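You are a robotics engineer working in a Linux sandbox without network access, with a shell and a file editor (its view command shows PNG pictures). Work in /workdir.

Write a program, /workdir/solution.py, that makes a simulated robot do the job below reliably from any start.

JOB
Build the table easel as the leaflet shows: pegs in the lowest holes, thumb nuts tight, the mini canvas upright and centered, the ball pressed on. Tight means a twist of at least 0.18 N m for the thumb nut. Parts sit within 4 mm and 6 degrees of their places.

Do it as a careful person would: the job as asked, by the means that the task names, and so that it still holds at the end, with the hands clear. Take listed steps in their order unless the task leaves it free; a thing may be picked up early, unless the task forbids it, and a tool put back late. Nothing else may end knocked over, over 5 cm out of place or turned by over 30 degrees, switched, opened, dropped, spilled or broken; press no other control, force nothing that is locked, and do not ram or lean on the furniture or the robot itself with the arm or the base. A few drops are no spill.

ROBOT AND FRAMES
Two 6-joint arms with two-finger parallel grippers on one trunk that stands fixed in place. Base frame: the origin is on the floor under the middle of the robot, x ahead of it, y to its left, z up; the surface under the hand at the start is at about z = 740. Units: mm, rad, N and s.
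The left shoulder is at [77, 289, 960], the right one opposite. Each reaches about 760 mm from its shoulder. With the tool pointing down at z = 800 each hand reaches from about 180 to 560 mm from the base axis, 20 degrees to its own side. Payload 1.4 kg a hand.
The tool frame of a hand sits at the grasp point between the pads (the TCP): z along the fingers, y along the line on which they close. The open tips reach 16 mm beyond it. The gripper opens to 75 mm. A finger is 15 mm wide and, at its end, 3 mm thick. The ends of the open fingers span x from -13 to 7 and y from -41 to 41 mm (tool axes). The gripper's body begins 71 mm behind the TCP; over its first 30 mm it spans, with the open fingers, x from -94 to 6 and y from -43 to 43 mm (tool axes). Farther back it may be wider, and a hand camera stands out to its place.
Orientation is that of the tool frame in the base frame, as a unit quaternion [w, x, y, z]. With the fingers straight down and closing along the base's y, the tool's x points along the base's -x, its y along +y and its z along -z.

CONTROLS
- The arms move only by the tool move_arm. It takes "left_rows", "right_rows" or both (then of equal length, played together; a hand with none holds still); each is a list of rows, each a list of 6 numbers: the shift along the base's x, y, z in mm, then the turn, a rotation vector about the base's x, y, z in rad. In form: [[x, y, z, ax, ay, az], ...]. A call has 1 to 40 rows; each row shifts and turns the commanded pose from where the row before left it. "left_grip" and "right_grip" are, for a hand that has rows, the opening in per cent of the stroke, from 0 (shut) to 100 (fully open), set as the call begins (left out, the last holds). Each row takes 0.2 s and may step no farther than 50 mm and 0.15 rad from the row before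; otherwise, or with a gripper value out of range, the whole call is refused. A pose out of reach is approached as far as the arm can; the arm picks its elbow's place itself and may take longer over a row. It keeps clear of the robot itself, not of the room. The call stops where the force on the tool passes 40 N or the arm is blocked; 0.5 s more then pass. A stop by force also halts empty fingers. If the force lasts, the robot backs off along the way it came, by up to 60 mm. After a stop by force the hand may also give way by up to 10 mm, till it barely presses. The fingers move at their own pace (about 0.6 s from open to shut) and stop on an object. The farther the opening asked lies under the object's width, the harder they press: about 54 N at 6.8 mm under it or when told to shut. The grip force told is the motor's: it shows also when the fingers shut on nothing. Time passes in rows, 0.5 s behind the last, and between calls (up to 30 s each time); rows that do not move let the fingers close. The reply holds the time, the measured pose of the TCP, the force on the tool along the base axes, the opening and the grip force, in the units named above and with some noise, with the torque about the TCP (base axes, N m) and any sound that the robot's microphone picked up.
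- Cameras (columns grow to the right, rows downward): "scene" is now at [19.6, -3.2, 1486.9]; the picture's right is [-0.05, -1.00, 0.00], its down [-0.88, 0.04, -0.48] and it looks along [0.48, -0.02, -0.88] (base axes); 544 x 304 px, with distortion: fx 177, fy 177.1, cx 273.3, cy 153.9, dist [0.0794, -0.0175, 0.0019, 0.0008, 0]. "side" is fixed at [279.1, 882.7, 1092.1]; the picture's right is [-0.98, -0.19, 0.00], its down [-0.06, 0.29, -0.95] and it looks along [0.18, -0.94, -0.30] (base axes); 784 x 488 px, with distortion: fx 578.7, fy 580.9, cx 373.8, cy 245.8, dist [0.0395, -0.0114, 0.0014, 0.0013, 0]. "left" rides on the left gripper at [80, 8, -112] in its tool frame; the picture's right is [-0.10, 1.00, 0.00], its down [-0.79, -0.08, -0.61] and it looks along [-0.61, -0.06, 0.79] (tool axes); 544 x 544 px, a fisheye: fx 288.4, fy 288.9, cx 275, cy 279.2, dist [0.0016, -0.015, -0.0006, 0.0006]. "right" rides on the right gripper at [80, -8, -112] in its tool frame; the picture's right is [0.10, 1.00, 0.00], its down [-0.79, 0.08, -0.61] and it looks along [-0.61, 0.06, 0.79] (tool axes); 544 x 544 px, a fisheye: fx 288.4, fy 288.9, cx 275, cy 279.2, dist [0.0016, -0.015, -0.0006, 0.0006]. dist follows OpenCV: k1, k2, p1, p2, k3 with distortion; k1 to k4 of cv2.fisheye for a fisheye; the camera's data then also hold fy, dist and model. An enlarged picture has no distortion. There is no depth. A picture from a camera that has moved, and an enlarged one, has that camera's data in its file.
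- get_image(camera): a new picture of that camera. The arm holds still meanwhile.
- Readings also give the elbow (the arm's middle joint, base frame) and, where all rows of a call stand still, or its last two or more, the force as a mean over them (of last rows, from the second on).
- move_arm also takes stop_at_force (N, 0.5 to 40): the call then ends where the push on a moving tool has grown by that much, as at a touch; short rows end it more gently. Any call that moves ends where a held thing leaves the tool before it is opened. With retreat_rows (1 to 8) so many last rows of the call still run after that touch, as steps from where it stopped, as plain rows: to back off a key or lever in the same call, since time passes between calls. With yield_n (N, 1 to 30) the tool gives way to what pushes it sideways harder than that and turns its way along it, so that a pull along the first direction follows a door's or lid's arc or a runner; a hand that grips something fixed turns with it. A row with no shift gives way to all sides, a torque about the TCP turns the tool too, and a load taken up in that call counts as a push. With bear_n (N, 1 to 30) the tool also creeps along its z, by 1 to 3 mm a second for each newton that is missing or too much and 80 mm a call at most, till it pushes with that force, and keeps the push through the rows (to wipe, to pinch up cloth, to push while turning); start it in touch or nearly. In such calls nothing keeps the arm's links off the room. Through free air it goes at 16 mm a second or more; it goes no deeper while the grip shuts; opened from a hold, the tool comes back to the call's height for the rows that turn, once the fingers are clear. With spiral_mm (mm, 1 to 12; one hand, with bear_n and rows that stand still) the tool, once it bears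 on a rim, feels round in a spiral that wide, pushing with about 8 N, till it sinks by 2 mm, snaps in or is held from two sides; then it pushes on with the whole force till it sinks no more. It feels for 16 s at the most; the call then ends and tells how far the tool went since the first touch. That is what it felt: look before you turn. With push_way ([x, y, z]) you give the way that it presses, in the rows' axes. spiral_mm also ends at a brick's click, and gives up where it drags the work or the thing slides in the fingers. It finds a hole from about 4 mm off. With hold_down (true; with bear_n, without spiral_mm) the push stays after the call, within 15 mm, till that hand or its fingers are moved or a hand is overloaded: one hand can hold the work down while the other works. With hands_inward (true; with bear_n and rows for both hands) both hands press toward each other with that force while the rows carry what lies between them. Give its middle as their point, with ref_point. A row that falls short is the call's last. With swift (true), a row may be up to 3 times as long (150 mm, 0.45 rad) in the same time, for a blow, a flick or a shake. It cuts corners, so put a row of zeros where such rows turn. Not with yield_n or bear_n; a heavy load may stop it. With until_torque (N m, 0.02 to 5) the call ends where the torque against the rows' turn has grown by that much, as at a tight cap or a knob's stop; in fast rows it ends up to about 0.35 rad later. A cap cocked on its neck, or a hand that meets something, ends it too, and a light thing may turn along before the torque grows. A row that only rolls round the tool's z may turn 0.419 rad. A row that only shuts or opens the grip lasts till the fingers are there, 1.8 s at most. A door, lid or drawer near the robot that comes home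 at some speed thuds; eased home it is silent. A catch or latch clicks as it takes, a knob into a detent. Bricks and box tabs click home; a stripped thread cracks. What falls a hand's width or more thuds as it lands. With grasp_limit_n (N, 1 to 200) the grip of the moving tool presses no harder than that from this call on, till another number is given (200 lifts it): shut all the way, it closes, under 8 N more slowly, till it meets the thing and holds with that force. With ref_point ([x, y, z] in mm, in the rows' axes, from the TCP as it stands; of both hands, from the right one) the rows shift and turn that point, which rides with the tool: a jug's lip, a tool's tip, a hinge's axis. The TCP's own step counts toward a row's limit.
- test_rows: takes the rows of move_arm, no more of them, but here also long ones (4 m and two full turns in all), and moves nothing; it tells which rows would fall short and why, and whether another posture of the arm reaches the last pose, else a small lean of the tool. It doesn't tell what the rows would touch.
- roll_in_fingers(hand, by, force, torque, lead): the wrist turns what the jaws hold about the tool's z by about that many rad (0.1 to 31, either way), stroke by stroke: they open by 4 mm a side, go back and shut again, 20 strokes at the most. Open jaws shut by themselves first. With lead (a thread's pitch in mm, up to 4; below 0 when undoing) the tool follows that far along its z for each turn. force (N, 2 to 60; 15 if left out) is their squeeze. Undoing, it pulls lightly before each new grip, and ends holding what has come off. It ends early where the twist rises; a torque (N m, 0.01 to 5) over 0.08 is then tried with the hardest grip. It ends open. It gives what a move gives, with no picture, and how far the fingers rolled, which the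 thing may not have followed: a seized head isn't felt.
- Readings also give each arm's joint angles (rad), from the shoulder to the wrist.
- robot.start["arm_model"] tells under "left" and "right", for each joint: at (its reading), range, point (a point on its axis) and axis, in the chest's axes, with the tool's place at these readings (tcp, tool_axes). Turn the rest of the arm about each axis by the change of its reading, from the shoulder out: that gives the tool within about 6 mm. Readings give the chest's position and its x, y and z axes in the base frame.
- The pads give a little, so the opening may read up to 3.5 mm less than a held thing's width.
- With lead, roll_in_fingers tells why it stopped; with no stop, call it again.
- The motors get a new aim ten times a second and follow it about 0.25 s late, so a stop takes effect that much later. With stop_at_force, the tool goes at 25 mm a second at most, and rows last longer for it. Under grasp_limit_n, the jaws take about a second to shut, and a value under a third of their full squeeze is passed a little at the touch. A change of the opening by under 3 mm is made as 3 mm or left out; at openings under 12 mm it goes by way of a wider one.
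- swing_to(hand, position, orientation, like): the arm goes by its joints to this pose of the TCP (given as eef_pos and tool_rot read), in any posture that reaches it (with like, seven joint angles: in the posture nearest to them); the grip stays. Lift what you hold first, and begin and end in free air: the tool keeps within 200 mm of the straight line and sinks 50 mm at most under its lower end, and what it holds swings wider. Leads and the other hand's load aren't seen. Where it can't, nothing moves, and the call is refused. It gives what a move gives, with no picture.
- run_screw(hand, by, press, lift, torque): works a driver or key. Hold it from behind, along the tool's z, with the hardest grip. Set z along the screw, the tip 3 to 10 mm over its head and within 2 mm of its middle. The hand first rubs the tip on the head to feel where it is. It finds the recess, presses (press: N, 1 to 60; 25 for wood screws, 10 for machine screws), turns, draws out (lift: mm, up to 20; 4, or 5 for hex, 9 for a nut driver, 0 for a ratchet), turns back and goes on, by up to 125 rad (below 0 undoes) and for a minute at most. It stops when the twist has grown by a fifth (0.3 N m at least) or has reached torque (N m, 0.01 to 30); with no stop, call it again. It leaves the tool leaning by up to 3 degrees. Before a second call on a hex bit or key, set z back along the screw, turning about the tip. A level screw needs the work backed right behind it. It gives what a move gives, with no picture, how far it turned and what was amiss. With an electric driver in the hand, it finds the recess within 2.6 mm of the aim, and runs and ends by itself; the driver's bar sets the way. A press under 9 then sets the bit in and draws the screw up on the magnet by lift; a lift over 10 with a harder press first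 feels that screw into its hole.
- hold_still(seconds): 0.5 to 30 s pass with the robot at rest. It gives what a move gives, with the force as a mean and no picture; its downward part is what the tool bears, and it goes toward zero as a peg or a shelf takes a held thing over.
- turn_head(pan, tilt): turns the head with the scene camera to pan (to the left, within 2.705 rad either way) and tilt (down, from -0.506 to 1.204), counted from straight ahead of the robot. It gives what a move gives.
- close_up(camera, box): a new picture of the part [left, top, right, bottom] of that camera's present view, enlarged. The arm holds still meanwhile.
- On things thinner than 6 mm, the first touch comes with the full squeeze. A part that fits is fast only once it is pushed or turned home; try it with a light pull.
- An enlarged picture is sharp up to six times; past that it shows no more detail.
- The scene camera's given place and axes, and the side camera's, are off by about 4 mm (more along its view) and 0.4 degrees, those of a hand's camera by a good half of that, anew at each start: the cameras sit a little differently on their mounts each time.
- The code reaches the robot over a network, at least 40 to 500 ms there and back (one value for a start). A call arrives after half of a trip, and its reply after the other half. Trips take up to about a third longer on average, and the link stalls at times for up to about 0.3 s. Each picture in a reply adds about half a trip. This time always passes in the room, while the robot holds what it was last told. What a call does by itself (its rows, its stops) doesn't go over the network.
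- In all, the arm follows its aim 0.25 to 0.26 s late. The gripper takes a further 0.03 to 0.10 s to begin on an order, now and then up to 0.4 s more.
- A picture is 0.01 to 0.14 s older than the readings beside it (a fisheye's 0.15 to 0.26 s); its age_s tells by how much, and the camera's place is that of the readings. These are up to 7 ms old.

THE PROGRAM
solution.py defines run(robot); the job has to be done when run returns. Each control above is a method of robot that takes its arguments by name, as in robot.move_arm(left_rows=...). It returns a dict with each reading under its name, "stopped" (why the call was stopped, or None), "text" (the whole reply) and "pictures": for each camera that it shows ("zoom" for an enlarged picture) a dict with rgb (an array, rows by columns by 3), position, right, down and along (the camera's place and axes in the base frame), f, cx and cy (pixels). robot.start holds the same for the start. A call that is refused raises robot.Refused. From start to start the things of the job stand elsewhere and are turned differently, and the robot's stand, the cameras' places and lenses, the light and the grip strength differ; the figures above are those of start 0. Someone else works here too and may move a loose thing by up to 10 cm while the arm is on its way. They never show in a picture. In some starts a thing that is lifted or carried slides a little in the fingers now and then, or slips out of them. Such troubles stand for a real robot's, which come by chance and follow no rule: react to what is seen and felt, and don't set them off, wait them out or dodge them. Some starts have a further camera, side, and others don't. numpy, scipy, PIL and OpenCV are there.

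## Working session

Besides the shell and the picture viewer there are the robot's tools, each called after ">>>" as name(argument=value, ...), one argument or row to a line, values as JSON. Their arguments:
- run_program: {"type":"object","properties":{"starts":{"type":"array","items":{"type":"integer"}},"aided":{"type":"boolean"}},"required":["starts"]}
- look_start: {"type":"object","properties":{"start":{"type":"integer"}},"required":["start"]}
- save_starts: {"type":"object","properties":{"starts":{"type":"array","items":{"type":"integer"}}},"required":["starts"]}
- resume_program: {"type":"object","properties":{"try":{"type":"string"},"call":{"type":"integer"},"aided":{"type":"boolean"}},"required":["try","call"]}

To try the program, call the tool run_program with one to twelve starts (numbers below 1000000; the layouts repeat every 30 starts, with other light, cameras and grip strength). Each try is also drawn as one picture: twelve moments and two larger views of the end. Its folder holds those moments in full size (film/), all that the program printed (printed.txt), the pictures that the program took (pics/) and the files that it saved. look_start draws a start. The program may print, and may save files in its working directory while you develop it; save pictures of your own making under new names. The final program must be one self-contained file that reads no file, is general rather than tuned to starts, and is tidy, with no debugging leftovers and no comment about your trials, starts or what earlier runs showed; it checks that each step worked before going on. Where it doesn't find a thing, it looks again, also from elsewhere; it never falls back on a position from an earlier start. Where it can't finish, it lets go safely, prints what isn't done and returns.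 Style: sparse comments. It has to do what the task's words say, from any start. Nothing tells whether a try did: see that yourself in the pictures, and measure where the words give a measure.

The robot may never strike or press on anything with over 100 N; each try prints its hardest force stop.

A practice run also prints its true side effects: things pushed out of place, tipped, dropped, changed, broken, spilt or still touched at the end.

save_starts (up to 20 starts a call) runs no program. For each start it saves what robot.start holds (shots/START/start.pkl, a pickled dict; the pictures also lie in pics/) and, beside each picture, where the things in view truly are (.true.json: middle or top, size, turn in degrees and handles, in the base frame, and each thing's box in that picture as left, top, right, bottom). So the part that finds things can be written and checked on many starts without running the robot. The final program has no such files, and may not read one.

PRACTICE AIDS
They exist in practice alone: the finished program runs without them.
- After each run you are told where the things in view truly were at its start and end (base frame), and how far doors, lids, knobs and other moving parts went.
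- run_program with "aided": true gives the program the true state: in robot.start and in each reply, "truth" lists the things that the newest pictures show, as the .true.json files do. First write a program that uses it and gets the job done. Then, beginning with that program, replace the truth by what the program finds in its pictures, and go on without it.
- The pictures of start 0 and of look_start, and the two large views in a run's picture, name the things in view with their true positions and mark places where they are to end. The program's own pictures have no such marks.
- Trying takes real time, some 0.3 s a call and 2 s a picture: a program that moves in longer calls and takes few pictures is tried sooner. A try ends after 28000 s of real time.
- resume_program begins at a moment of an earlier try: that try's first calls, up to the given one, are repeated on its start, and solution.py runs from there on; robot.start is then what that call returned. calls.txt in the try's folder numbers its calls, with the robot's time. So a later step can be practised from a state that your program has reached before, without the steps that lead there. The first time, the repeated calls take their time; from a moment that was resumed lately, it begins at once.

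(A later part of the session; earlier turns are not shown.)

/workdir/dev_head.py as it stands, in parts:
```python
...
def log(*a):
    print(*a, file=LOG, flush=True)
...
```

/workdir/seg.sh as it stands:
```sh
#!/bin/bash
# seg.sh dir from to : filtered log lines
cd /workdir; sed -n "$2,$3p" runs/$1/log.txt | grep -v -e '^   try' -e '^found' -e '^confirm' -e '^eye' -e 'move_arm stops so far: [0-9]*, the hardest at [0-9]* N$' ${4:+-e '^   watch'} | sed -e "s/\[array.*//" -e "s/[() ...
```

```bash
cd /workdir && a=$(grep -n '^CLOCK 7 ' runs/036_start2/log.txt | cut -d: -f1); z=$(grep -n '^CLOCK 8 ' runs/036_start2/log.txt | cut -d: -f1); ./seg.sh 036_start2 $a $z | sed -e 's/watch mast \[mast \([0-9.]*\).*/q \1/' | cut -c1-110 | tail -48
```

```text
 q 0.89
w97 sight [-0.04 -0.03 27.78 -0.05 0.02 0.21] at 24.0 [-0.1 -0.6 1.1]
 q 0.89
w98 sight [ 0.29 -0.32 19.33 0.01 -0.08 0.15] at 24.0 [-0.2 -0.1 0.6]
 q 0.86
w99 sight [-0.08 -0.47 -1.18 -0.14 0.23 -0.25] at 8 [-2.5 -0.3 0.2]
 rivals [-0.76 3. 6. 9. 12. ] [0.92 0.92 0.92 0.92 0.93]
 q 0.93
w100 seated [ 0.09 -0.14 12.13 -0.64 0.6 0.22]
 rivals [11.85 0. 3. 6. 9. ] [0.95 0.96 0.96 0.96 0.96]
 q 0.96
w101 rivals [ 4.76 0. 9. 12. ] [0.97 0.96 0.96 0.96]
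 q 0.95
w102 inspected mast [ 0.18 -0.08 4.49 0.73 0.05 -0.07]
RESEAT mast right 1.7359091320545743 False
 q 0.0
w103 q 0.0
w104TROUBLE the mast isnt to be seen in its place 
SAVED t624 call 624
stand 0.9076325357289777
 rivals [ 4. 0. 6. 9. 12.] [1.1 0.97 1.09 0.66 0.98]
 q 0.74
w105 rivals [ 3.15 0. 6. 9. 12. ] [1.07 0.98 1.06 0.72 0.96]
 q 0.75
w106 inspected mast [-0.14 0.06 3.35 -0.01 0.34 0.07]
 rivals [ 3.82 0. 6. 9. 12. ] [0.89 0.89 0.88 0.89 0.89]
 q 0.88
w107 rivals [ 8.15 0. 3. 6. 12. ] [0.89 0.88 0.88 0.88 0.88]
 q 0.88
w108 inspected mast [ 0.39 -0.05 8.25 -0.36 -0.03 -0.33]
RESEAT mast right 1.7353981633974482 False
 q 0.0
w109 q 0.0
w110TROUBLE the mast isnt to be seen in its place 
SAVED t644 call 644
stand 0.9083642831945582
 rivals [ 8.02 0. 3. 6. 12. ] [0.92 0.91 0.91 0.91 0.92]
 q 0.92
w111 rivals [ 8.03 0. 3. 6. 12. ] [0.92 0.91 0.91 0.92 0.92]
 q 0.92
w112 inspected mast [ 0.01 0.02 11.97 -0.15 0.49 -0.16]
 rivals [11.7 0. 3. 6. 9. ] [0.72 0.72 0.73 0.73 0.73]
 q 0.73
w113 rivals [ 5.37 0. 3. 9. 12. ] [0.72 0.72 0.72 0.72 0.71]
 q 0.72
w114 inspected mast [ 0.18 0.11 -0.32 -0.6 0.1 0.06]
SAVED 9 call 659
CLOCK 8 mast 1171 107 [010] [110] [1-20] [1-10] [00-1] [021] [001] [011] [120]
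```

```bash
cd /workdir && cat > part.sh <<'E'
#!/bin/bash
# part.sh dir n [from [count]] : log of step n, short
cd /workdir; a=$(grep -n "^CLOCK $(($2-1)) " runs/$1/log.txt | cut -d: -f1); z=$(grep -n "^CLOCK $2 " runs/$1/log.txt | cut -d: -f1); z=${z:-99999}
./seg.sh $1 $((a+1)) $z | sed -e 's/watch [a-z]* \[[a-z]* \([0-9.]*\).*/q\1/' -e 's/\([0-9]\.[0-9]\)[0-9]/\1/g' -e 's/ sight / /' -e 's/\[\[.*//' | awk '/^(w[0-9]*)? q/{q=$NF;next}{print $0, q; q=""}' | grep -v -e '^stand' | cut -c1-120 | tail -n +${3:-1} | head -${4:-60}
E
chmod +x part.sh; ./part.sh 036_start12 8 1 62
```

```text
DIRECT mast left 2.7  
look mast 0.9 [1.3 1.1 1.3] [-0.6 -0. -0.8 -0. 0.1 -0. ] [ 0.0 0.0 -0.0 -0.0 -0.1 -0. ] 
look mast 0.9 [1.2] [ 0.7 -0. -0.3 0. -0.1 0. ] [ 0.1 -0.2 0.2 0.0 0.0 0.0] 
at grip [ 0.1 -0.7 0.9 -0.1 -0.2 -0.1] None [-0.4 -1.0 1.9] 
shut 20.9 22 [-0.1 -0.1 0.3] 
hold mast 0.8 [ 0.0 1.1 -0.5 0.0 -0.0 0.0] 20.9 
line up [0.0] 
hold mast 0.8 [-0.0 0.7 -0.3 0.3 0.0 0.1] 20.9 
w68 [ 1.1 0.1 182.6 -1.6 -0.2 1.4] at 164.4 [-0.2 0.3 -0.7] q0.9
SAVED 8h call 543 
w69 [ 0.6 2.3 168.5 -0.1 -0.1 1.6] at 164.4 [ 1.5 -0.2 0.2] q0.9
w70 [ -0.3 2.8 168.7 -0.2 0.3 2.2] at 164.4 [-2.6 -0.4 -0.5] q0.9
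w71 [ -0.5 2.6 167.9 -0.6 0.0 2.0] at 164.4 [-3.3 0.3 -0.8] q0.9
 # 555 move_arm left hand out of reach approached as far as the arm can: row 3 row 3: joint 4 at its end 1 is at the sho
w72 [ -0.8 6.5 165.4 2.1 -0.1 1.4] at 164.4 [2. 0.4 4.2] q0.9
STIR 
 # 559 move_arm left hand out of reach approached as far as the arm can: row 1 row 1: joint 4 at its end 1 is at the sho
w73 [ -0.6 6.6 165.5 1.9 -0.1 0.9] at 164.4 [1.8 0.1 4. ] q0.9
MISS 
 # 562 move_arm left hand out of reach approached as far as the arm can: row 2 row 2: joint 4 at its end 1 is at the sho
 # 563 move_arm left hand out of reach approached as far as the arm can: row 2 row 2: joint 4 at its end 1 is at the sho
w74 [ -0.7 5.9 165.5 -0.1 0.3 1.3] at 164.4 [ 1. 0.8 -0.9] q0.9
 # 566 move_arm left hand out of reach approached as far as the arm can: row 1 row 1: joint 4 at its end 1 is at the sho
w75 [ -0.4 6.1 165.6 -0.1 0.3 1.2] at 164.4 [ 2. 0.7 -0.3] q0.9
 # 569 move_arm left hand out of reach approached as far as the arm can: row 1 row 1: joint 4 at its end 1 is at the sho
w76 [ 0.1 5.9 165.6 -0.2 0.3 1.1] at 164.4 [-2.1 -0.3 -1.6] q0.9
w77 [ 0.1 5.8 165.5 -0.2 0.3 1.1] at 164.4 [-2.1 -0.3 -1.6] q0.9
 # 574 move_arm left hand out of reach approached as far as the arm can: row 1 row 1: joint 4 at its end 1 is at the sho
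w78 [ 0.4 5.9 165.6 -0.2 0.4 1.1] at 164.4 [-2.1 -0.4 -1. ] q0.9
 # 577 move_arm left hand out of reach approached as far as the arm can: row 1 row 1: joint 4 at its end 1 is at the sho
w79 [ 0.6 5.2 165.3 -0.1 0.2 1.4] at 164.4 [-1.1 -0.3 -0.4] q0.9
 # 581 move_arm left hand out of reach approached as far as the arm can: row 2 row 2: joint 4 at its end 1 is at the sho
w80 [ 0.3 5.1 161.4 -0.0 0.4 1.5] at 164.4 [-2.2 -0.1 -0.7] q0.9
 # 584 move_arm stopped in row 14 left hand: the force on the tool changed by as much as was asked; the commanded pose n
w81 [ 0.1 11.5 156.9 6.1 -1.4 1.2 ] at 69.0 [4.5 1.2 1.4] q0.8
TROUBLE the mast sticks on its way  
SAVED t586 call 586 
hold mast 0.8 [-0.2 3.5 1.5 -1.8 0.1 -1.1] 20.9 
put None [-2.3 -0.3 3.5] [-0.1 0.2 1.3 0.0 0.1 0.0] 
DIRECT mast left 2.2  
look mast 0.9 [1.4 1.0 1.4] [ 0.5 -0. -1.2 0. 0.1 -0. ] [-0.1 0.0 0.4 -0.0 -0.0 -0. ] 
look mast 0.9 [1.4] [-0.0 0. 0.0 0. 0.0 -0. ] [ 0.0 -0.0 -0.0 -0.0 -0.0 -0. ] 
at grip [-0.6 -0.1 0.9 -0.1 -0.2 0.1] None [-0.5 -0.6 1.2] 
shut 20.9 22 [-2.2 -0.0 0.9] 
hold mast 0.9 [-0.0 0.5 0.7 -0.7 0.2 -0.0] 20.9 
line up [0.] 
hold mast 0.8 [ 0.0 0.1 -2.1 0.3 -0.0 0.0] 20.9 
w82 [ 1.2 -2.2 180.0 0.2 0.0 0.3 ] at 164.4 [-1.2 0.1 -1.3] q0.9
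SAVED 8h call 618 
w83 [ -0.0 0.1 169.5 0.0 -0.0 -0.2] at 164.4 [-2.7 0.9 -1.1] q0.9
w84 [ 0.2 0.5 159.3 0.4 -0.1 -0.2] at 164.4 [ 2.4 -0.1 0.6] q0.9
w85 [-0.3 -0.3 72.6 0.3 0.2 0.2] at 69.0 [-0.3 0.4 -0.2] q0.9
w86 [-0.7 1.2 63.7 0.0 0.4 0.2] at 69.0 [ 0.4 -0.5 0.3] q0.9
w87 [ 0.3 -0.4 28.5 -0.1 -0.0 1.1] at 24.0 [0.7 0.5 0. ] q0.9
w88 [ 0.2 0.5 19.5 0.4 -0.2 -0.2] at 24.0 [-2.3 -0.6 -0.6] q0.9
w89 [-0.0 0.4 -1.1 -0.2 0.4 -0.5] at 8 [ 0.5 -0.1 1.3] q0.9
 rivals [-1.2 3. 6. 9. 12. ] [0.9 0.9 0.9 0.9 0.9] 
w90 seated [ 0.1 0.0 11.6 -0.9 0.2 -0.5] q0.9
 rivals [11.6 0. 3. 6. 9. ] [0.8 0.8 0.8 0.8 0.8] 
w91 rivals [ 0.3 3. 6. 9. 12. ] [0.8 0.8 0.8 0.8 0.8] q0.8
w92 inspected mast [-0.0 0.0 2.9 -0.4 0.2 -0.0] q0.8
RESEAT mast right 1.753981633974482 False 
```

```bash
cd /workdir && ls && wc -l src/*.py && cat build.sh && cat x10.py xall.py && cat dev_head.py
```

```text
__pycache__
build.sh
dev_head.py
err.pkl
exp1.py
exp2.py
exp3.py
exp4.py
exp5.py
fake.py
geo.json
geo.py
geo_new.json
lastlog.sh
lib.py
meas.py
off.py
old
part.sh
pic.py
pics
runs
seg.sh
shots
solution.py
src
start0
study.py
study2.py
sub.py
summ.sh
t_canvas.py
t_col.py
t_det.py
t_err0.py
t_err1.py
t_err2.py
t_err3.py
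t_fing.py
t_fl.py
t_geo.py
t_grip.py
t_grip2.py
t_kin.py
t_lag.py
t_mos.py
t_pick.py
t_reach.py
t_site.py
tile.py
tmp
x1.py
x10.py
x11.py
x12.py
x2.py
x3.py
x4.py
x5.py
x6.py
x7.py
x8.py
x9.py
xall.py
    92 src/a_geom.py
    59 src/b_kin.py
    74 src/c_cam.py
   111 src/d_shape.py
    76 src/e_parts.py
   236 src/f_fit.py
   184 src/g_arm.py
   137 src/h_plan.py
   100 src/i_grips.py
   162 src/i_plot.py
   128 src/j_bench.py
   176 src/j_survey.py
   291 src/k_handle.py
   305 src/l_mate.py
    93 src/l_nut.py
   130 src/m_site.py
   221 src/n_build.py
  2575 total
#!/bin/bash
# build.sh extra.py...  -> solution.py (dev build)
cd /workdir; cat src/[a-y]_*.py dev_head.py "$@" > solution.py; python -m py_compile solution.py && wc -l solution.py
def job(b, first):
    t0 = time.time()
    try:
        for n, (name, step, attempts) in list(enumerate(b.steps(), -2))[first + 2:]:
            b.persist(step, attempts); save('p' if n == -2 else f'{n + 1}', b)
            log('CLOCK', n, name.split()[-1], round(time.time() - t0), round(time.process_time()), *[judge(b, k).lstrip('abcdefghijklmnopqrstuvwxyz') for k in range(min(n + 1, 12))])
        log('DONE', round(time.time() - t0), round(time.process_time()))
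    except Exception:
        log('FAILED', traceback.format_exc())
    b.stand_back()
    log('VERDICT', *[judge(b, n, n == 0) for n in range(12)])
def run(robot):
    job(Builder(Spy(robot)), -2)

import pickle, time, traceback
LOG = open("log.txt", "w")
np.set_printoptions(precision=2, suppress=True, linewidth=200)
def log(*a):
    print(*a, file=LOG, flush=True)
NAMES={'easel base':'base','easel upright':'upright','ledge peg':'peg','canvas ledge':'ledge','cross rail':'rail','thumb nut':'nut','easel mast':'mast','mini canvas':'canvas','canvas clamp':'clamp','mast ball':'ball','canvas holder':'holder','peg holder':'block'}
def truth_pose(t):
    T=pose(t['centre'],rot(EZ*t['yaw']*DEG)@rot(EX*t['tilt']*DEG))
    if t['name']=='mini canvas': return T@turn(EX,-math.pi/2)@shift(0,0,-75)
    if t['name']=='ledge peg': T=T@turn(EX,math.pi)
    return T@shift(0,0,-t['size'][2]/2)
def aided(robot, cls=None):
    b = (cls or Planner)(Spy(robot))
    b.things = [new_thing(NAMES[t['name']], truth_pose(t), 1, 1) for t in robot.start['truth'] if t['name'] in NAMES]
    b.of_kind('base')[0].loosen()
    x = b.of_kind('block')[0].T[0, 3] + 340
    b.edge = x - 340 - 95
    b.fixtures = [Node(np.eye(4), shape=Shape(WHITE).solid([(x + a, y, z) for y in (-400, 300) for a, z in ((0, 740), (150, 1010), (250, 740))]).done())]
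    for a in b.arms: b.aim_camera(a)
    for a in b.arms: a.follow([PARKED])
    return b

class Spy:
    def __init__(self, robot, calls=0):
        self.__dict__.update(r=robot, calls=calls, start=robot.start, Refused=robot.Refused, last=None, known={})
    def __getattr__(self, name):
        f = getattr(self.r, name)
        def call(**kw):
            self.calls += 1
            r = f(**kw); self.last = r
            if name in ('get_image', 'close_up'):
                for k in {t['name'] for t in r.get('truth', [])}: self.known[k] = [t for t in r['truth'] if t['name'] == k]
            extra = [l for l in r['text'].split('\n') if not l.startswith(('time', 'left_', 'right_', 'chest', 'head', 'left j', 'right j', 'picture', 'truth', 'stops so far')) and l.strip()]
            if extra and name not in ('get_image', 'close_up'): log('   #', self.calls, name, *extra)
            return r
        return call
class _P(pickle.Pickler):
    def persistent_id(self, o):
        if isinstance(o, Spy): return ('robot',)
        if isinstance(o, type) and globals().get(o.__name__) is o and o.__module__ == __name__: return ('class', o.__name__)
        if isinstance(o, Shape):
            for k, s in SHAPES.items():
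                if s is o: return ('shape', k)
        if isinstance(o, Seat): return ('seat', SEATS.index(o))
def save(tag, b, **more):
    with open(f'state_{tag}.pkl', 'wb') as f: _P(f).dump((b, b.robot.calls, more))
    log('SAVED', tag, 'call', b.robot.calls)
def load(robot, path):
    spy = Spy(robot)
    class U(pickle.Unpickler):
        def persistent_load(self, p):
            return spy if p[0] == 'robot' else globals()[p[1]] if p[0] == 'class' else SHAPES[p[1]] if p[0] == 'shape' else SEATS[p[1]]
    b, spy.calls, more = U(open('/workdir/runs/' + path, 'rb')).load()
    return b, more
def truth(b, *kinds):
    return [(NAMES[t['name']], t['centre'], t['yaw'], t['tilt']) for t in b.robot.get_image(camera='scene')['truth'] if NAMES.get(t['name']) in kinds]
SHOWN = [0]
def show(fit, views):
    ims = []
    for view in views:
        im = view.rgb.copy()
        for t in fit.traces:
            if t.view is not view: continue
            for p, h in zip(t.uv + t.offsets()[:, None] * t.across, t.hit):
                cv2.circle(im, tuple(int(round(c * 16)) for c in p), 12, (0, 255, 0) if h > .3 else (255, 0, 255), -1, cv2.LINE_AA, 4)
        ims.append(cv2.resize(im, (544, 544)) if im.shape[:2] != (544, 544) else im)
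    SHOWN[0] += 1
    cv2.imwrite(f'w{SHOWN[0]:03d}.jpg', np.hstack(ims)[..., ::-1]); log('     shown', SHOWN[0])
def judge(b, n, fresh=False):
    if fresh and 'truth' in b.robot.start: b.robot.get_image(camera='scene')
    T = b.robot.known
    if 'easel base' not in T: return ''
    seat = SEATS[n]; t = T['easel base'][0]
    beam = truth_pose(t) @ BEAM
    want = apply(seat.poses[0], SHAPES[seat.kind].centre)
    c = [apply(inv(beam), t['centre']) - want for name, ts in T.items() if NAMES.get(name) == seat.kind for t in ts]
    return f"{seat.kind}{np.round(min(c, key=norm), 0).astype(int).tolist()}".replace(' ', '') if c else seat.kind + '?'
```

```bash
cd /workdir && cat src/a_geom.py src/b_kin.py src/c_cam.py src/d_shape.py src/e_parts.py
```

```text
import math
from functools import partial

import cv2
import numpy as np
from scipy import ndimage
from scipy.spatial import ConvexHull, cKDTree
from scipy.spatial.transform import Rotation

EX, EY, EZ = np.eye(3)
DEG = math.pi / 180
MM_DEG = np.array([1, 1, 1, DEG, DEG, DEG])
norm = np.linalg.norm


# ---------------------------------------------------------------- poses

def unit(v):
    v = np.asarray(v, float)
    return v / norm(v)


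def rot(v):
    return cv2.Rodrigues(np.asarray(v, float).reshape(3, 1))[0]


def rotvec(R):
    return Rotation.from_matrix(R).as_rotvec()


def pose(p=(0, 0, 0), R=None):
    T = np.eye(4)
    T[:3, 3] = p
    if R is not None:
        T[:3, :3] = R
    return T


def shift(x=0.0, y=0.0, z=0.0):
    return pose((x, y, z))


def turn(axis, angle):
    return pose(R=rot(np.asarray(axis) * angle))


def inv(T):
    return pose(-T[:3, :3].T @ T[:3, 3], T[:3, :3].T)


def apply(T, pts):
    origin = T[:3, 3] if T.ndim == 2 else T[..., None, :3, 3]
    return np.asarray(pts, float) @ np.swapaxes(T[..., :3, :3], -1, -2) + origin


def moved(T, d):
    T = np.array(T, float)
    T[..., :3, 3] += d
    return T


def frame(p, z, y):
    z = unit(z)
    x = unit(np.cross(y, z))
    return pose(p, np.column_stack([x, np.cross(z, x), z]))


def gap_between(A, B):
    """Shift and turn (base axes) that take pose A to pose B."""
    turned = B[..., :3, :3] @ np.swapaxes(A[..., :3, :3], -1, -2)
    return np.concatenate([B[..., :3, 3] - A[..., :3, 3], rotvec(turned)], -1)


def stepped(T, d):
    return pose(T[:3, 3] + d[:3], rot(d[3:]) @ T[:3, :3])


def line(A, B, n):
    d = gap_between(A, B)
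    return np.array([stepped(A, d * i / n) for i in range(n + 1)])


def yaw_of(T):
    return math.atan2(T[1, 0], T[0, 0])


def wrap(a):
    return (a + math.pi) % (2 * math.pi) - math.pi


def from_reading(p, q):
    return pose(p, Rotation.from_quat([q[1], q[2], q[3], q[0]]).as_matrix())


# ---------------------------------------------------------------- arm kinematics

UPPER, FORE, FORE_BEND, WRIST, HAND, CRANK = 264.0, 252.24, 0.2402, 74.0, 166.4, 44.0
Q_LOW = np.array([-2.583, -1.535, 0.035, -1.535, 0.035, -2.059])
Q_HIGH = np.array([3.019, 2.059, 3.054, 1.535, 3.106, 2.059])
SIDE = {"left": 1.0, "right": -1.0}


def chain(hand, q):
    """Joint points, joint axes and tool pose for six joint angles (or a stack of them)."""
    s = SIDE[hand]
    q = np.moveaxis(np.asarray(q, float), -1, 0)[..., None]
    out = np.cos(q[0]) * EX - s * np.sin(q[0]) * EY
    n = s * np.sin(q[0]) * EX + np.cos(q[0]) * EY

    def way(a):
        return np.sin(a) * out + np.cos(a) * EZ

    root = 0 * out + (60.0, 300.0 * s, 960.0)
    shoulder = root + 20 * out
    elbow = shoulder + UPPER * way(q[1])
    knuckle = elbow + FORE * way(q[1] + q[2] - FORE_BEND)
    pitch, tilt, roll = q[1] + q[2] + q[3], s * (q[4] - math.pi / 2), -s * q[5]
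    d, a = way(pitch), way(pitch - math.pi / 2)
    wrist = knuckle + WRIST * d
    z, y0 = np.cos(tilt) * d + np.sin(tilt) * n, np.cos(tilt) * n - np.sin(tilt) * d
    x, y = np.sin(roll) * y0 - np.cos(roll) * a, np.cos(roll) * y0 + np.sin(roll) * a
    tool = np.zeros(out.shape[:-1] + (4, 4))
    tool[..., :3, :] = np.stack([x, y, z, wrist + HAND * z + CRANK * x], -1)
    tool[..., 3, 3] = 1
    points = np.stack([root, shoulder, elbow, knuckle, wrist, wrist], -2)
    return points, np.stack([0 * out - s * EZ, n, n, n, s * a, -s * z], -2), tool


def joints_for(hand, T, offset=0.0):
    """Elbow-up joint angles for a tool pose (or a stack), and the room (rad) left to the nearest limit."""
    s = SIDE[hand]
    x, z = T[..., :3, 0], T[..., :3, 2]
    w = T[..., :3, 3] - HAND * z - CRANK * x - (60.0, 300.0 * s, 960.0)
    az = np.arctan2(w[..., 1], w[..., 0])

    def in_arm_plane(v):
        return (v[..., 0] * np.cos(az) + v[..., 1] * np.sin(az), v[..., 1] * np.cos(az) - v[..., 0] * np.sin(az),
                v[..., 2])

    (z_out, z_side, z_up), (x_out, x_side, x_up) = in_arm_plane(z), in_arm_plane(x)
    tilt, pitch = np.arcsin(np.clip(z_side, -1, 1)), np.arctan2(z_out, z_up) % (2 * math.pi)
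    sin, cos = np.sin(pitch), np.cos(pitch)
    r, h = np.hypot(w[..., 0], w[..., 1]) - 20 - WRIST * sin, w[..., 2] - WRIST * cos
    span = np.hypot(r, h)
    bend = np.arccos(np.clip((span ** 2 - UPPER ** 2 - FORE ** 2) / (2 * UPPER * FORE), -1, 1))
    q2 = np.arctan2(r, h) - np.arctan2(FORE * np.sin(bend), UPPER + FORE * np.cos(bend))
    q3 = bend + FORE_BEND
    roll = np.arctan2(np.cos(tilt) * x_side - z_side * (sin * x_out + cos * x_up), cos * x_out - sin * x_up)
    q = np.stack([-s * az, q2, q3, pitch - q2 - q3, math.pi / 2 + s * tilt, -s * roll], -1)
    room = np.minimum(q - offset - Q_LOW, Q_HIGH - q + offset).min(-1)
    return q, np.minimum(room, (UPPER + FORE - span) / 100)


# ---------------------------------------------------------------- cameras

class View:
    """One picture with its camera model; T is the camera's pose (right, down, along)."""

    def __init__(self, pic):
        self.rgb = np.asarray(pic["rgb"], np.uint8)
        self.smooth = self.rgb.astype(np.float32)
        self.h, self.w = self.rgb.shape[:2]
        u, _, vt = np.linalg.svd(np.column_stack([pic["right"], pic["down"], pic["along"]]))
        self.T = pose(pic["position"], u @ vt)
        self.f = np.array([pic["f"], pic.get("fy", pic["f"])], float)
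        self.c = np.array([pic["cx"], pic["cy"]], float)
        self.dist = np.asarray(pic["dist"], float) if "dist" in pic else None
        self.fisheye = pic.get("model") == "fisheye"

    def _bend(self, t):
        k, t2 = self.dist, t * t
        return t * (1 + t2 * (k[0] + t2 * (k[1] + t2 * (k[2] + t2 * k[3]))))

    def _warp(self, n):
        k = self.dist
        x, y = n[..., 0], n[..., 1]
        r2 = np.minimum(x * x + y * y, 5.0)
        g = 1 + r2 * (k[0] + r2 * (k[1] + r2 * k[4]))
        return np.stack([x * g + 2 * k[2] * x * y + k[3] * (r2 + 2 * x * x),
                         y * g + k[2] * (r2 + 2 * y * y) + 2 * k[3] * x * y], -1)

    def pixels(self, P):
        """Pixels of points given in the camera's own axes."""
        P = np.asarray(P, float)
        if self.fisheye:
            r = np.maximum(np.hypot(P[..., 0], P[..., 1]), 1e-9)
            n = P[..., :2] * (self._bend(np.minimum(np.arctan2(r, P[..., 2]), 1.8)) / r)[..., None]
        else:
            n = P[..., :2] / np.maximum(P[..., 2:], 1e-3)
            if self.dist is not None:
                n = self._warp(n)
        return n * self.f + self.c

    def project(self, P):
        return self.pixels(apply(inv(self.T), P))

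    def rays(self, uv):
        """Unit rays in the camera's own axes."""
        n = (np.asarray(uv, float) - self.c) / self.f
        if self.fisheye:
            r = np.maximum(np.hypot(n[..., 0], n[..., 1]), 1e-9)
            t = r.copy()
            for _ in range(8):
                t += r - self._bend(t)
            return np.concatenate([n * (np.sin(t) / r)[..., None], np.cos(t)[..., None]], -1)
        m = n.copy()
        if self.dist is not None:
            for _ in range(15):
                m += n - self._warp(m)
        d = np.concatenate([m, np.ones_like(m[..., :1])], -1)
        return d / norm(d, axis=-1, keepdims=True)

    def on_level(self, uv, z):
        d = self.rays(uv) @ self.T[:3, :3].T
        return self.T[:3, 3] + d * ((z - self.T[2, 3]) / np.minimum(d[..., 2:], -1e-3))

    def box_around(self, P, least=50):
        """A square part of the picture that holds points (camera axes), if it is worth enlarging."""
        uv = np.clip(self.pixels(P), 0, (self.w, self.h))
        half = min(max(least, (uv.max(0) - uv.min(0)).max() / 2), min(self.w, self.h) / 2)
        middle = np.clip((uv.max(0) + uv.min(0)) / 2, half, (self.w - half, self.h - half))
        rays = self.rays(middle + half * np.array([(-1, -1), (-1, 1), (1, -1), (1, 1)]))
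        if np.ptp(rays[:, :2] / rays[:, 2:], axis=0).max() < 2.2:
            return [int(v) for v in np.r_[middle - half, middle + half]]
        return None


# ---------------------------------------------------------------- shapes

GREY, WOOD, BROWN, RED, BRASS, BLUE, WHITE, STEEL, BLACK = range(9)
CHROMA = np.array([[0, 0], [.28, .12], [.23, .15], [.48, .5], [.4, .1], [-.42, -.12], [.02, .01], [0, 0], [0, 0]])
SHARP, ROUND, RIM, HIDDEN = range(4)


class Shape:
    """Convex solids with the edges that a camera can see on them."""

    def __init__(self, tint):
        self.tint = tint
        self.verts, self.planes = np.zeros((0, 3)), np.zeros((0, 4))
        self.first, self.tints, self.hulls = [], [], []
        self.edges, self.sides, self.kinds = [], [], []

    def solid(self, pts, tint=None, T=np.eye(4), seen=True, smooth=0.7):
        pts = apply(T, pts)
        hull = ConvexHull(pts)
        eq, base = hull.equations, len(self.verts)
        for i, simplex in enumerate(hull.simplices):
            for k, j in enumerate(hull.neighbors[i]):
                cos = eq[i, :3] @ eq[j, :3]
                if j > i and cos < 0.99999 and seen:
                    self.edges.append(np.delete(simplex, k) + base)
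                    self.sides.append([eq[i, :3], eq[j, :3]])
                    self.kinds.append(SHARP if cos < smooth else ROUND)
        self.first.append(len(self.planes))
        self.tints.append(self.tint if tint is None else tint)
        self.hulls.append(pts)
        self.planes = np.vstack([self.planes, np.unique(eq.round(5), axis=0)])
        self.verts = np.vstack([self.verts, pts])
        return self

    def box(self, xs, ys, zs, **kw):
        return self.solid([(x, y, z) for x in xs for y in ys for z in zs], **kw)

    def bar(self, levels, **kw):
        """Rectangular sections (half width, half depth, z) joined along z."""
        return self.solid([(sx * a, sy * b, z) for a, b, z in levels for sx in (-1, 1) for sy in (-1, 1)], **kw)

    def lathe(self, levels, n=20, **kw):
        a = np.arange(n) * 2 * math.pi / n
        grow = 2 / (1 + math.cos(math.pi / n))
        return self.solid([(grow * r * math.cos(t), grow * r * math.sin(t), z) for r, z in levels for t in a], **kw)

    def rim(self, pts, T):
        """The mouth of a hole: a loop in the plane z = 0 of T, anticlockwise seen from +z."""
        base, n = len(self.verts), len(pts)
        pts = np.array([(x, y, 0.0) for x, y in pts])
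        for i in range(n):
            inward = unit(np.cross(EZ, pts[(i + 1) % n] - pts[i]))
            self.edges.append(np.array([i, (i + 1) % n]) + base)
            self.sides.append([T[:3, 2], T[:3, :3] @ inward])
            self.kinds.append(RIM)
        self.verts = np.vstack([self.verts, apply(T, pts)])
        return self

    def slot(self, a, b, T):
        return self.rim([(-a, -b), (a, -b), (a, b), (-a, b)], T)

    def bore(self, r, T):
        return self.rim([(r * math.cos(t), r * math.sin(t)) for t in np.arange(16) * math.pi / 8], T)

    def done(self):
        self.edges = np.array(self.edges, int).reshape(-1, 2)
        self.sides = np.array(self.sides, float).reshape(-1, 2, 3)
        self.kinds, self.tints = np.array(self.kinds, int), np.array(self.tints, int)
        self.low, self.high = self.verts.min(0), self.verts.max(0)
        self.centre = (self.low + self.high) / 2
        self.radius = norm(self.verts - self.centre, axis=1).max()
        return self

    def cast(self, origin, rays):
        """Distance, normal and tint where rays (own axes) first meet the shape."""
        n, d = self.planes[:, :3], self.planes[:, 3]
        den = rays @ n.T
        den[np.abs(den) < 1e-9] = 1e-9
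        t = -(n @ origin + d) / den
        entry = np.where(den < 0, t, -np.inf)
        near = np.maximum.reduceat(entry, self.first, axis=1)
        far = np.minimum.reduceat(np.where(den > 0, t, np.inf), self.first, axis=1)
        near = np.where((near < far) & (near > 0), near, np.inf)
        which = near.argmin(1)
        dist = near[np.arange(len(rays)), which]
        face = np.abs(entry - np.where(np.isfinite(dist), dist, 0)[:, None]).argmin(1)
        return dist, n[face], self.tints[which]

    def distance(self, pts):
        """A lower bound of the points' distance from the shape, negative inside."""
        d = pts @ self.planes[:, :3].T + self.planes[:, 3]
        return np.maximum.reduceat(d, self.first, axis=1).min(1)

    def cloud(self, step):
        """Points about `step` apart on the surface, corners first."""
        pts = [self.verts]
        for hull in self.hulls:
            for a, b, c in hull[ConvexHull(hull).simplices]:
                n = int(max(norm(a - b), norm(b - c), norm(c - a)) / step * 2) + 1
                u, v = (w[:, None] / n for w in np.triu_indices(n + 1))
                pts.append(a * u + b * (v - u) + c * (1 - v))
        pts = np.vstack(pts)
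        pts = pts[self.distance(pts) > -0.1]
        tree, keep = cKDTree(pts), np.ones(len(pts), bool)
        for i in range(len(pts)):
            if keep[i]:
                keep[tree.query_ball_point(pts[i], 0.7 * step)] = False
                keep[i] = True
        return pts[keep]


# ---------------------------------------------------------------- the kit and the gripper

TABLE = 740.0
BEAM = shift(0, -22.67, 45) @ turn(EX, -10 * DEG)
SOCKET_X, SOCKET_DEPTH = 65.0, 24.0
LEDGE_HOLES, CLAMP_HOLE = 13.7, 13.0


def eased_box(xs, ys, zs, c=0.8):
    corners = np.array([(x, y, z) for x in xs for y in ys for z in zs], float)
    return [p - np.sign(p - corners.mean(0)) * c * (1 - e) for p in corners for e in np.eye(3)]


def kit_shapes():
    base = Shape(WOOD).box((-105, 105), (-17, 17), (-30, 0), T=BEAM).slot(11.25, 6.25, BEAM)
    base.solid(eased_box((-83.3, 83.3), (57.7, 79.4), (5.5, 18.5)), smooth=0.5)
    ledge = Shape(WOOD).box((-110, 110), (-0.8, 28), (0, 20)).box((-110, 110), (-28, -0.8), (0, 12))
    ledge.box((-110, 110), (-28, -22), (12, 19.6)).slot(11.9, 6.85, shift(0, LEDGE_HOLES, 20))
    rail = Shape(WOOD).box((-85, 85), (-14.5, 14.5), (0, 16)).slot(11.85, 6.7, shift(0, 0, 16))
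    clamp = Shape(WOOD).box((-25, 25), (-29, 29), (7, 27)).slot(11.7, 6.6, shift(0, CLAMP_HOLE, 27))
    upright = Shape(WOOD).bar([(6.5, 6.5, 0), (8, 8, 3.1), (8, 8, 145), (6.8, 6.8, 148.4)], smooth=0.8)
    upright.lathe([(2.8, 148.4), (2.8, 176)], n=12, tint=STEEL)
    holder = Shape(BLUE).box((-110, 110), (-10, 10), (0, 6), seen=False)
    for k in (-1, 1):
        base.solid(eased_box((k * 83.3, k * 105), (-87.4, 87.4), (3.8, 20.6)), smooth=0.5)
        base.slot(8.25, 8.25, BEAM @ shift(k * SOCKET_X))
        ledge.slot(8.8, 8.8, shift(k * SOCKET_X, LEDGE_HOLES, 20))
        rail.slot(3.7, 3.7, shift(k * SOCKET_X, 0, 16))
        clamp.box((-25, 25), (k * 23.2, k * 29), (0, 7))
        holder.box((-110, 110), (k * 10, k * 35), (0, 30))
        for z in (42, 62, 82):
            upright.bore(3, shift(0, k * 8, z) @ turn(EX, -k * math.pi / 2))
    mast = Shape(BROWN).bar([(8.1, 3.5, 0), (11, 6, 7), (11, 6, 245.8), (9.4, 4.4, 247.5)], smooth=0.8)
    mast.lathe([(3.9, 247.5), (3.9, 256)], n=16)
    peg = Shape(RED).lathe([(7, 0), (7, 13.2)]).lathe([(2.75, 13.2), (2.75, 35), (1.7, 38)], n=16)
    nut = Shape(BRASS).lathe([(12.7, 4.2), (12.7, 13.3), (12, 14)], n=24, smooth=0.8)
    nut.lathe([(7.7, 0), (7.7, 4.2)]).bore(3.2, shift(0, 0, 14))
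    ball = Shape(RED).lathe([(13 * math.cos(a), 10 + 13 * math.sin(a)) for a in np.linspace(-0.87, 1.5, 12)], n=24)
    canvas = Shape(WHITE).box((-100, 100), (-8.9, 8.9), (0, 150)).box((-68.5, 68.5), (9, 9.05), (31.5, 118.5))
    for k, tint in ((-1, BLUE), (1, WOOD)):
        canvas.box((-100, 100), (k * 8.9, k * 9), (0, 150), tint=tint, seen=False)
    block = Shape(BLUE).box((-40, 40), (-20, 20), (0, 30))
    shapes = dict(base=base, upright=upright, peg=peg, ledge=ledge, rail=rail, nut=nut, mast=mast, canvas=canvas,
                  clamp=clamp, ball=ball, holder=holder, block=block)
    return {name: s.done() for name, s in shapes.items()}


def finger_shape(gap, sides=(-1, 1), end=3):
    sections = [(15.95, -6, 0.3, 3.3), (-8.9, -25.4, 0.4, 7.55), (-41.5, -57.6, 3.4, 21.3), (-57, -98, 3.4, 24)]
    s = Shape(BLACK)
    for k in sides:
        for i in range(end):
            s.solid([(x, k * (gap / 2 + y), z) for z, rear, inner, outer in sections[i:i + 2]
                     for x in (rear, 5.7) for y in (inner, outer)], smooth=-1, seen=i < 2)
    return s.done()


def hand_cloud():
    """Balls that cover the gripper: centres, their shift per mm of opening, and radii."""
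    body = Shape(BLACK).box((-90, 2), (-40, 40), (-83, -62)).box((-87, -77), (-7, 7), (-105, -83))
    body.lathe([(25, -185), (25, -83)], T=shift(-44)).box((-20, 80), (-5, 5), (-123, -121))
    body.box((79, 95), (-14, 14), (-126, -108))
    pieces = [(body.done().cloud(14), 0, 7)]
    for k in (-1, 1):
        whole = finger_shape(0, [k]).cloud(12)
        pieces += [(finger_shape(0, [k], 1).cloud(6), k, 0), (whole[whole[:, 2] < -12], k, 1.5)]
    return (np.vstack([p for p, _, _ in pieces]), np.concatenate([np.full(len(p), k / 2) for p, k, _ in pieces]),
            np.concatenate([np.full(len(p), float(r)) for p, _, r in pieces]))


SHAPES = kit_shapes()
CLOUDS = {name: s.cloud(max(7.0, s.radius / 9)) for name, s in SHAPES.items()}
HAND_BODY = Shape(BLACK).box((-98, 7), (-45, 45), (-90, -57)).lathe([(31, -230), (31, -90)], n=8, T=shift(-44)).done()
HAND_POINTS, HAND_SLIDE, HAND_RADII = hand_cloud()
```

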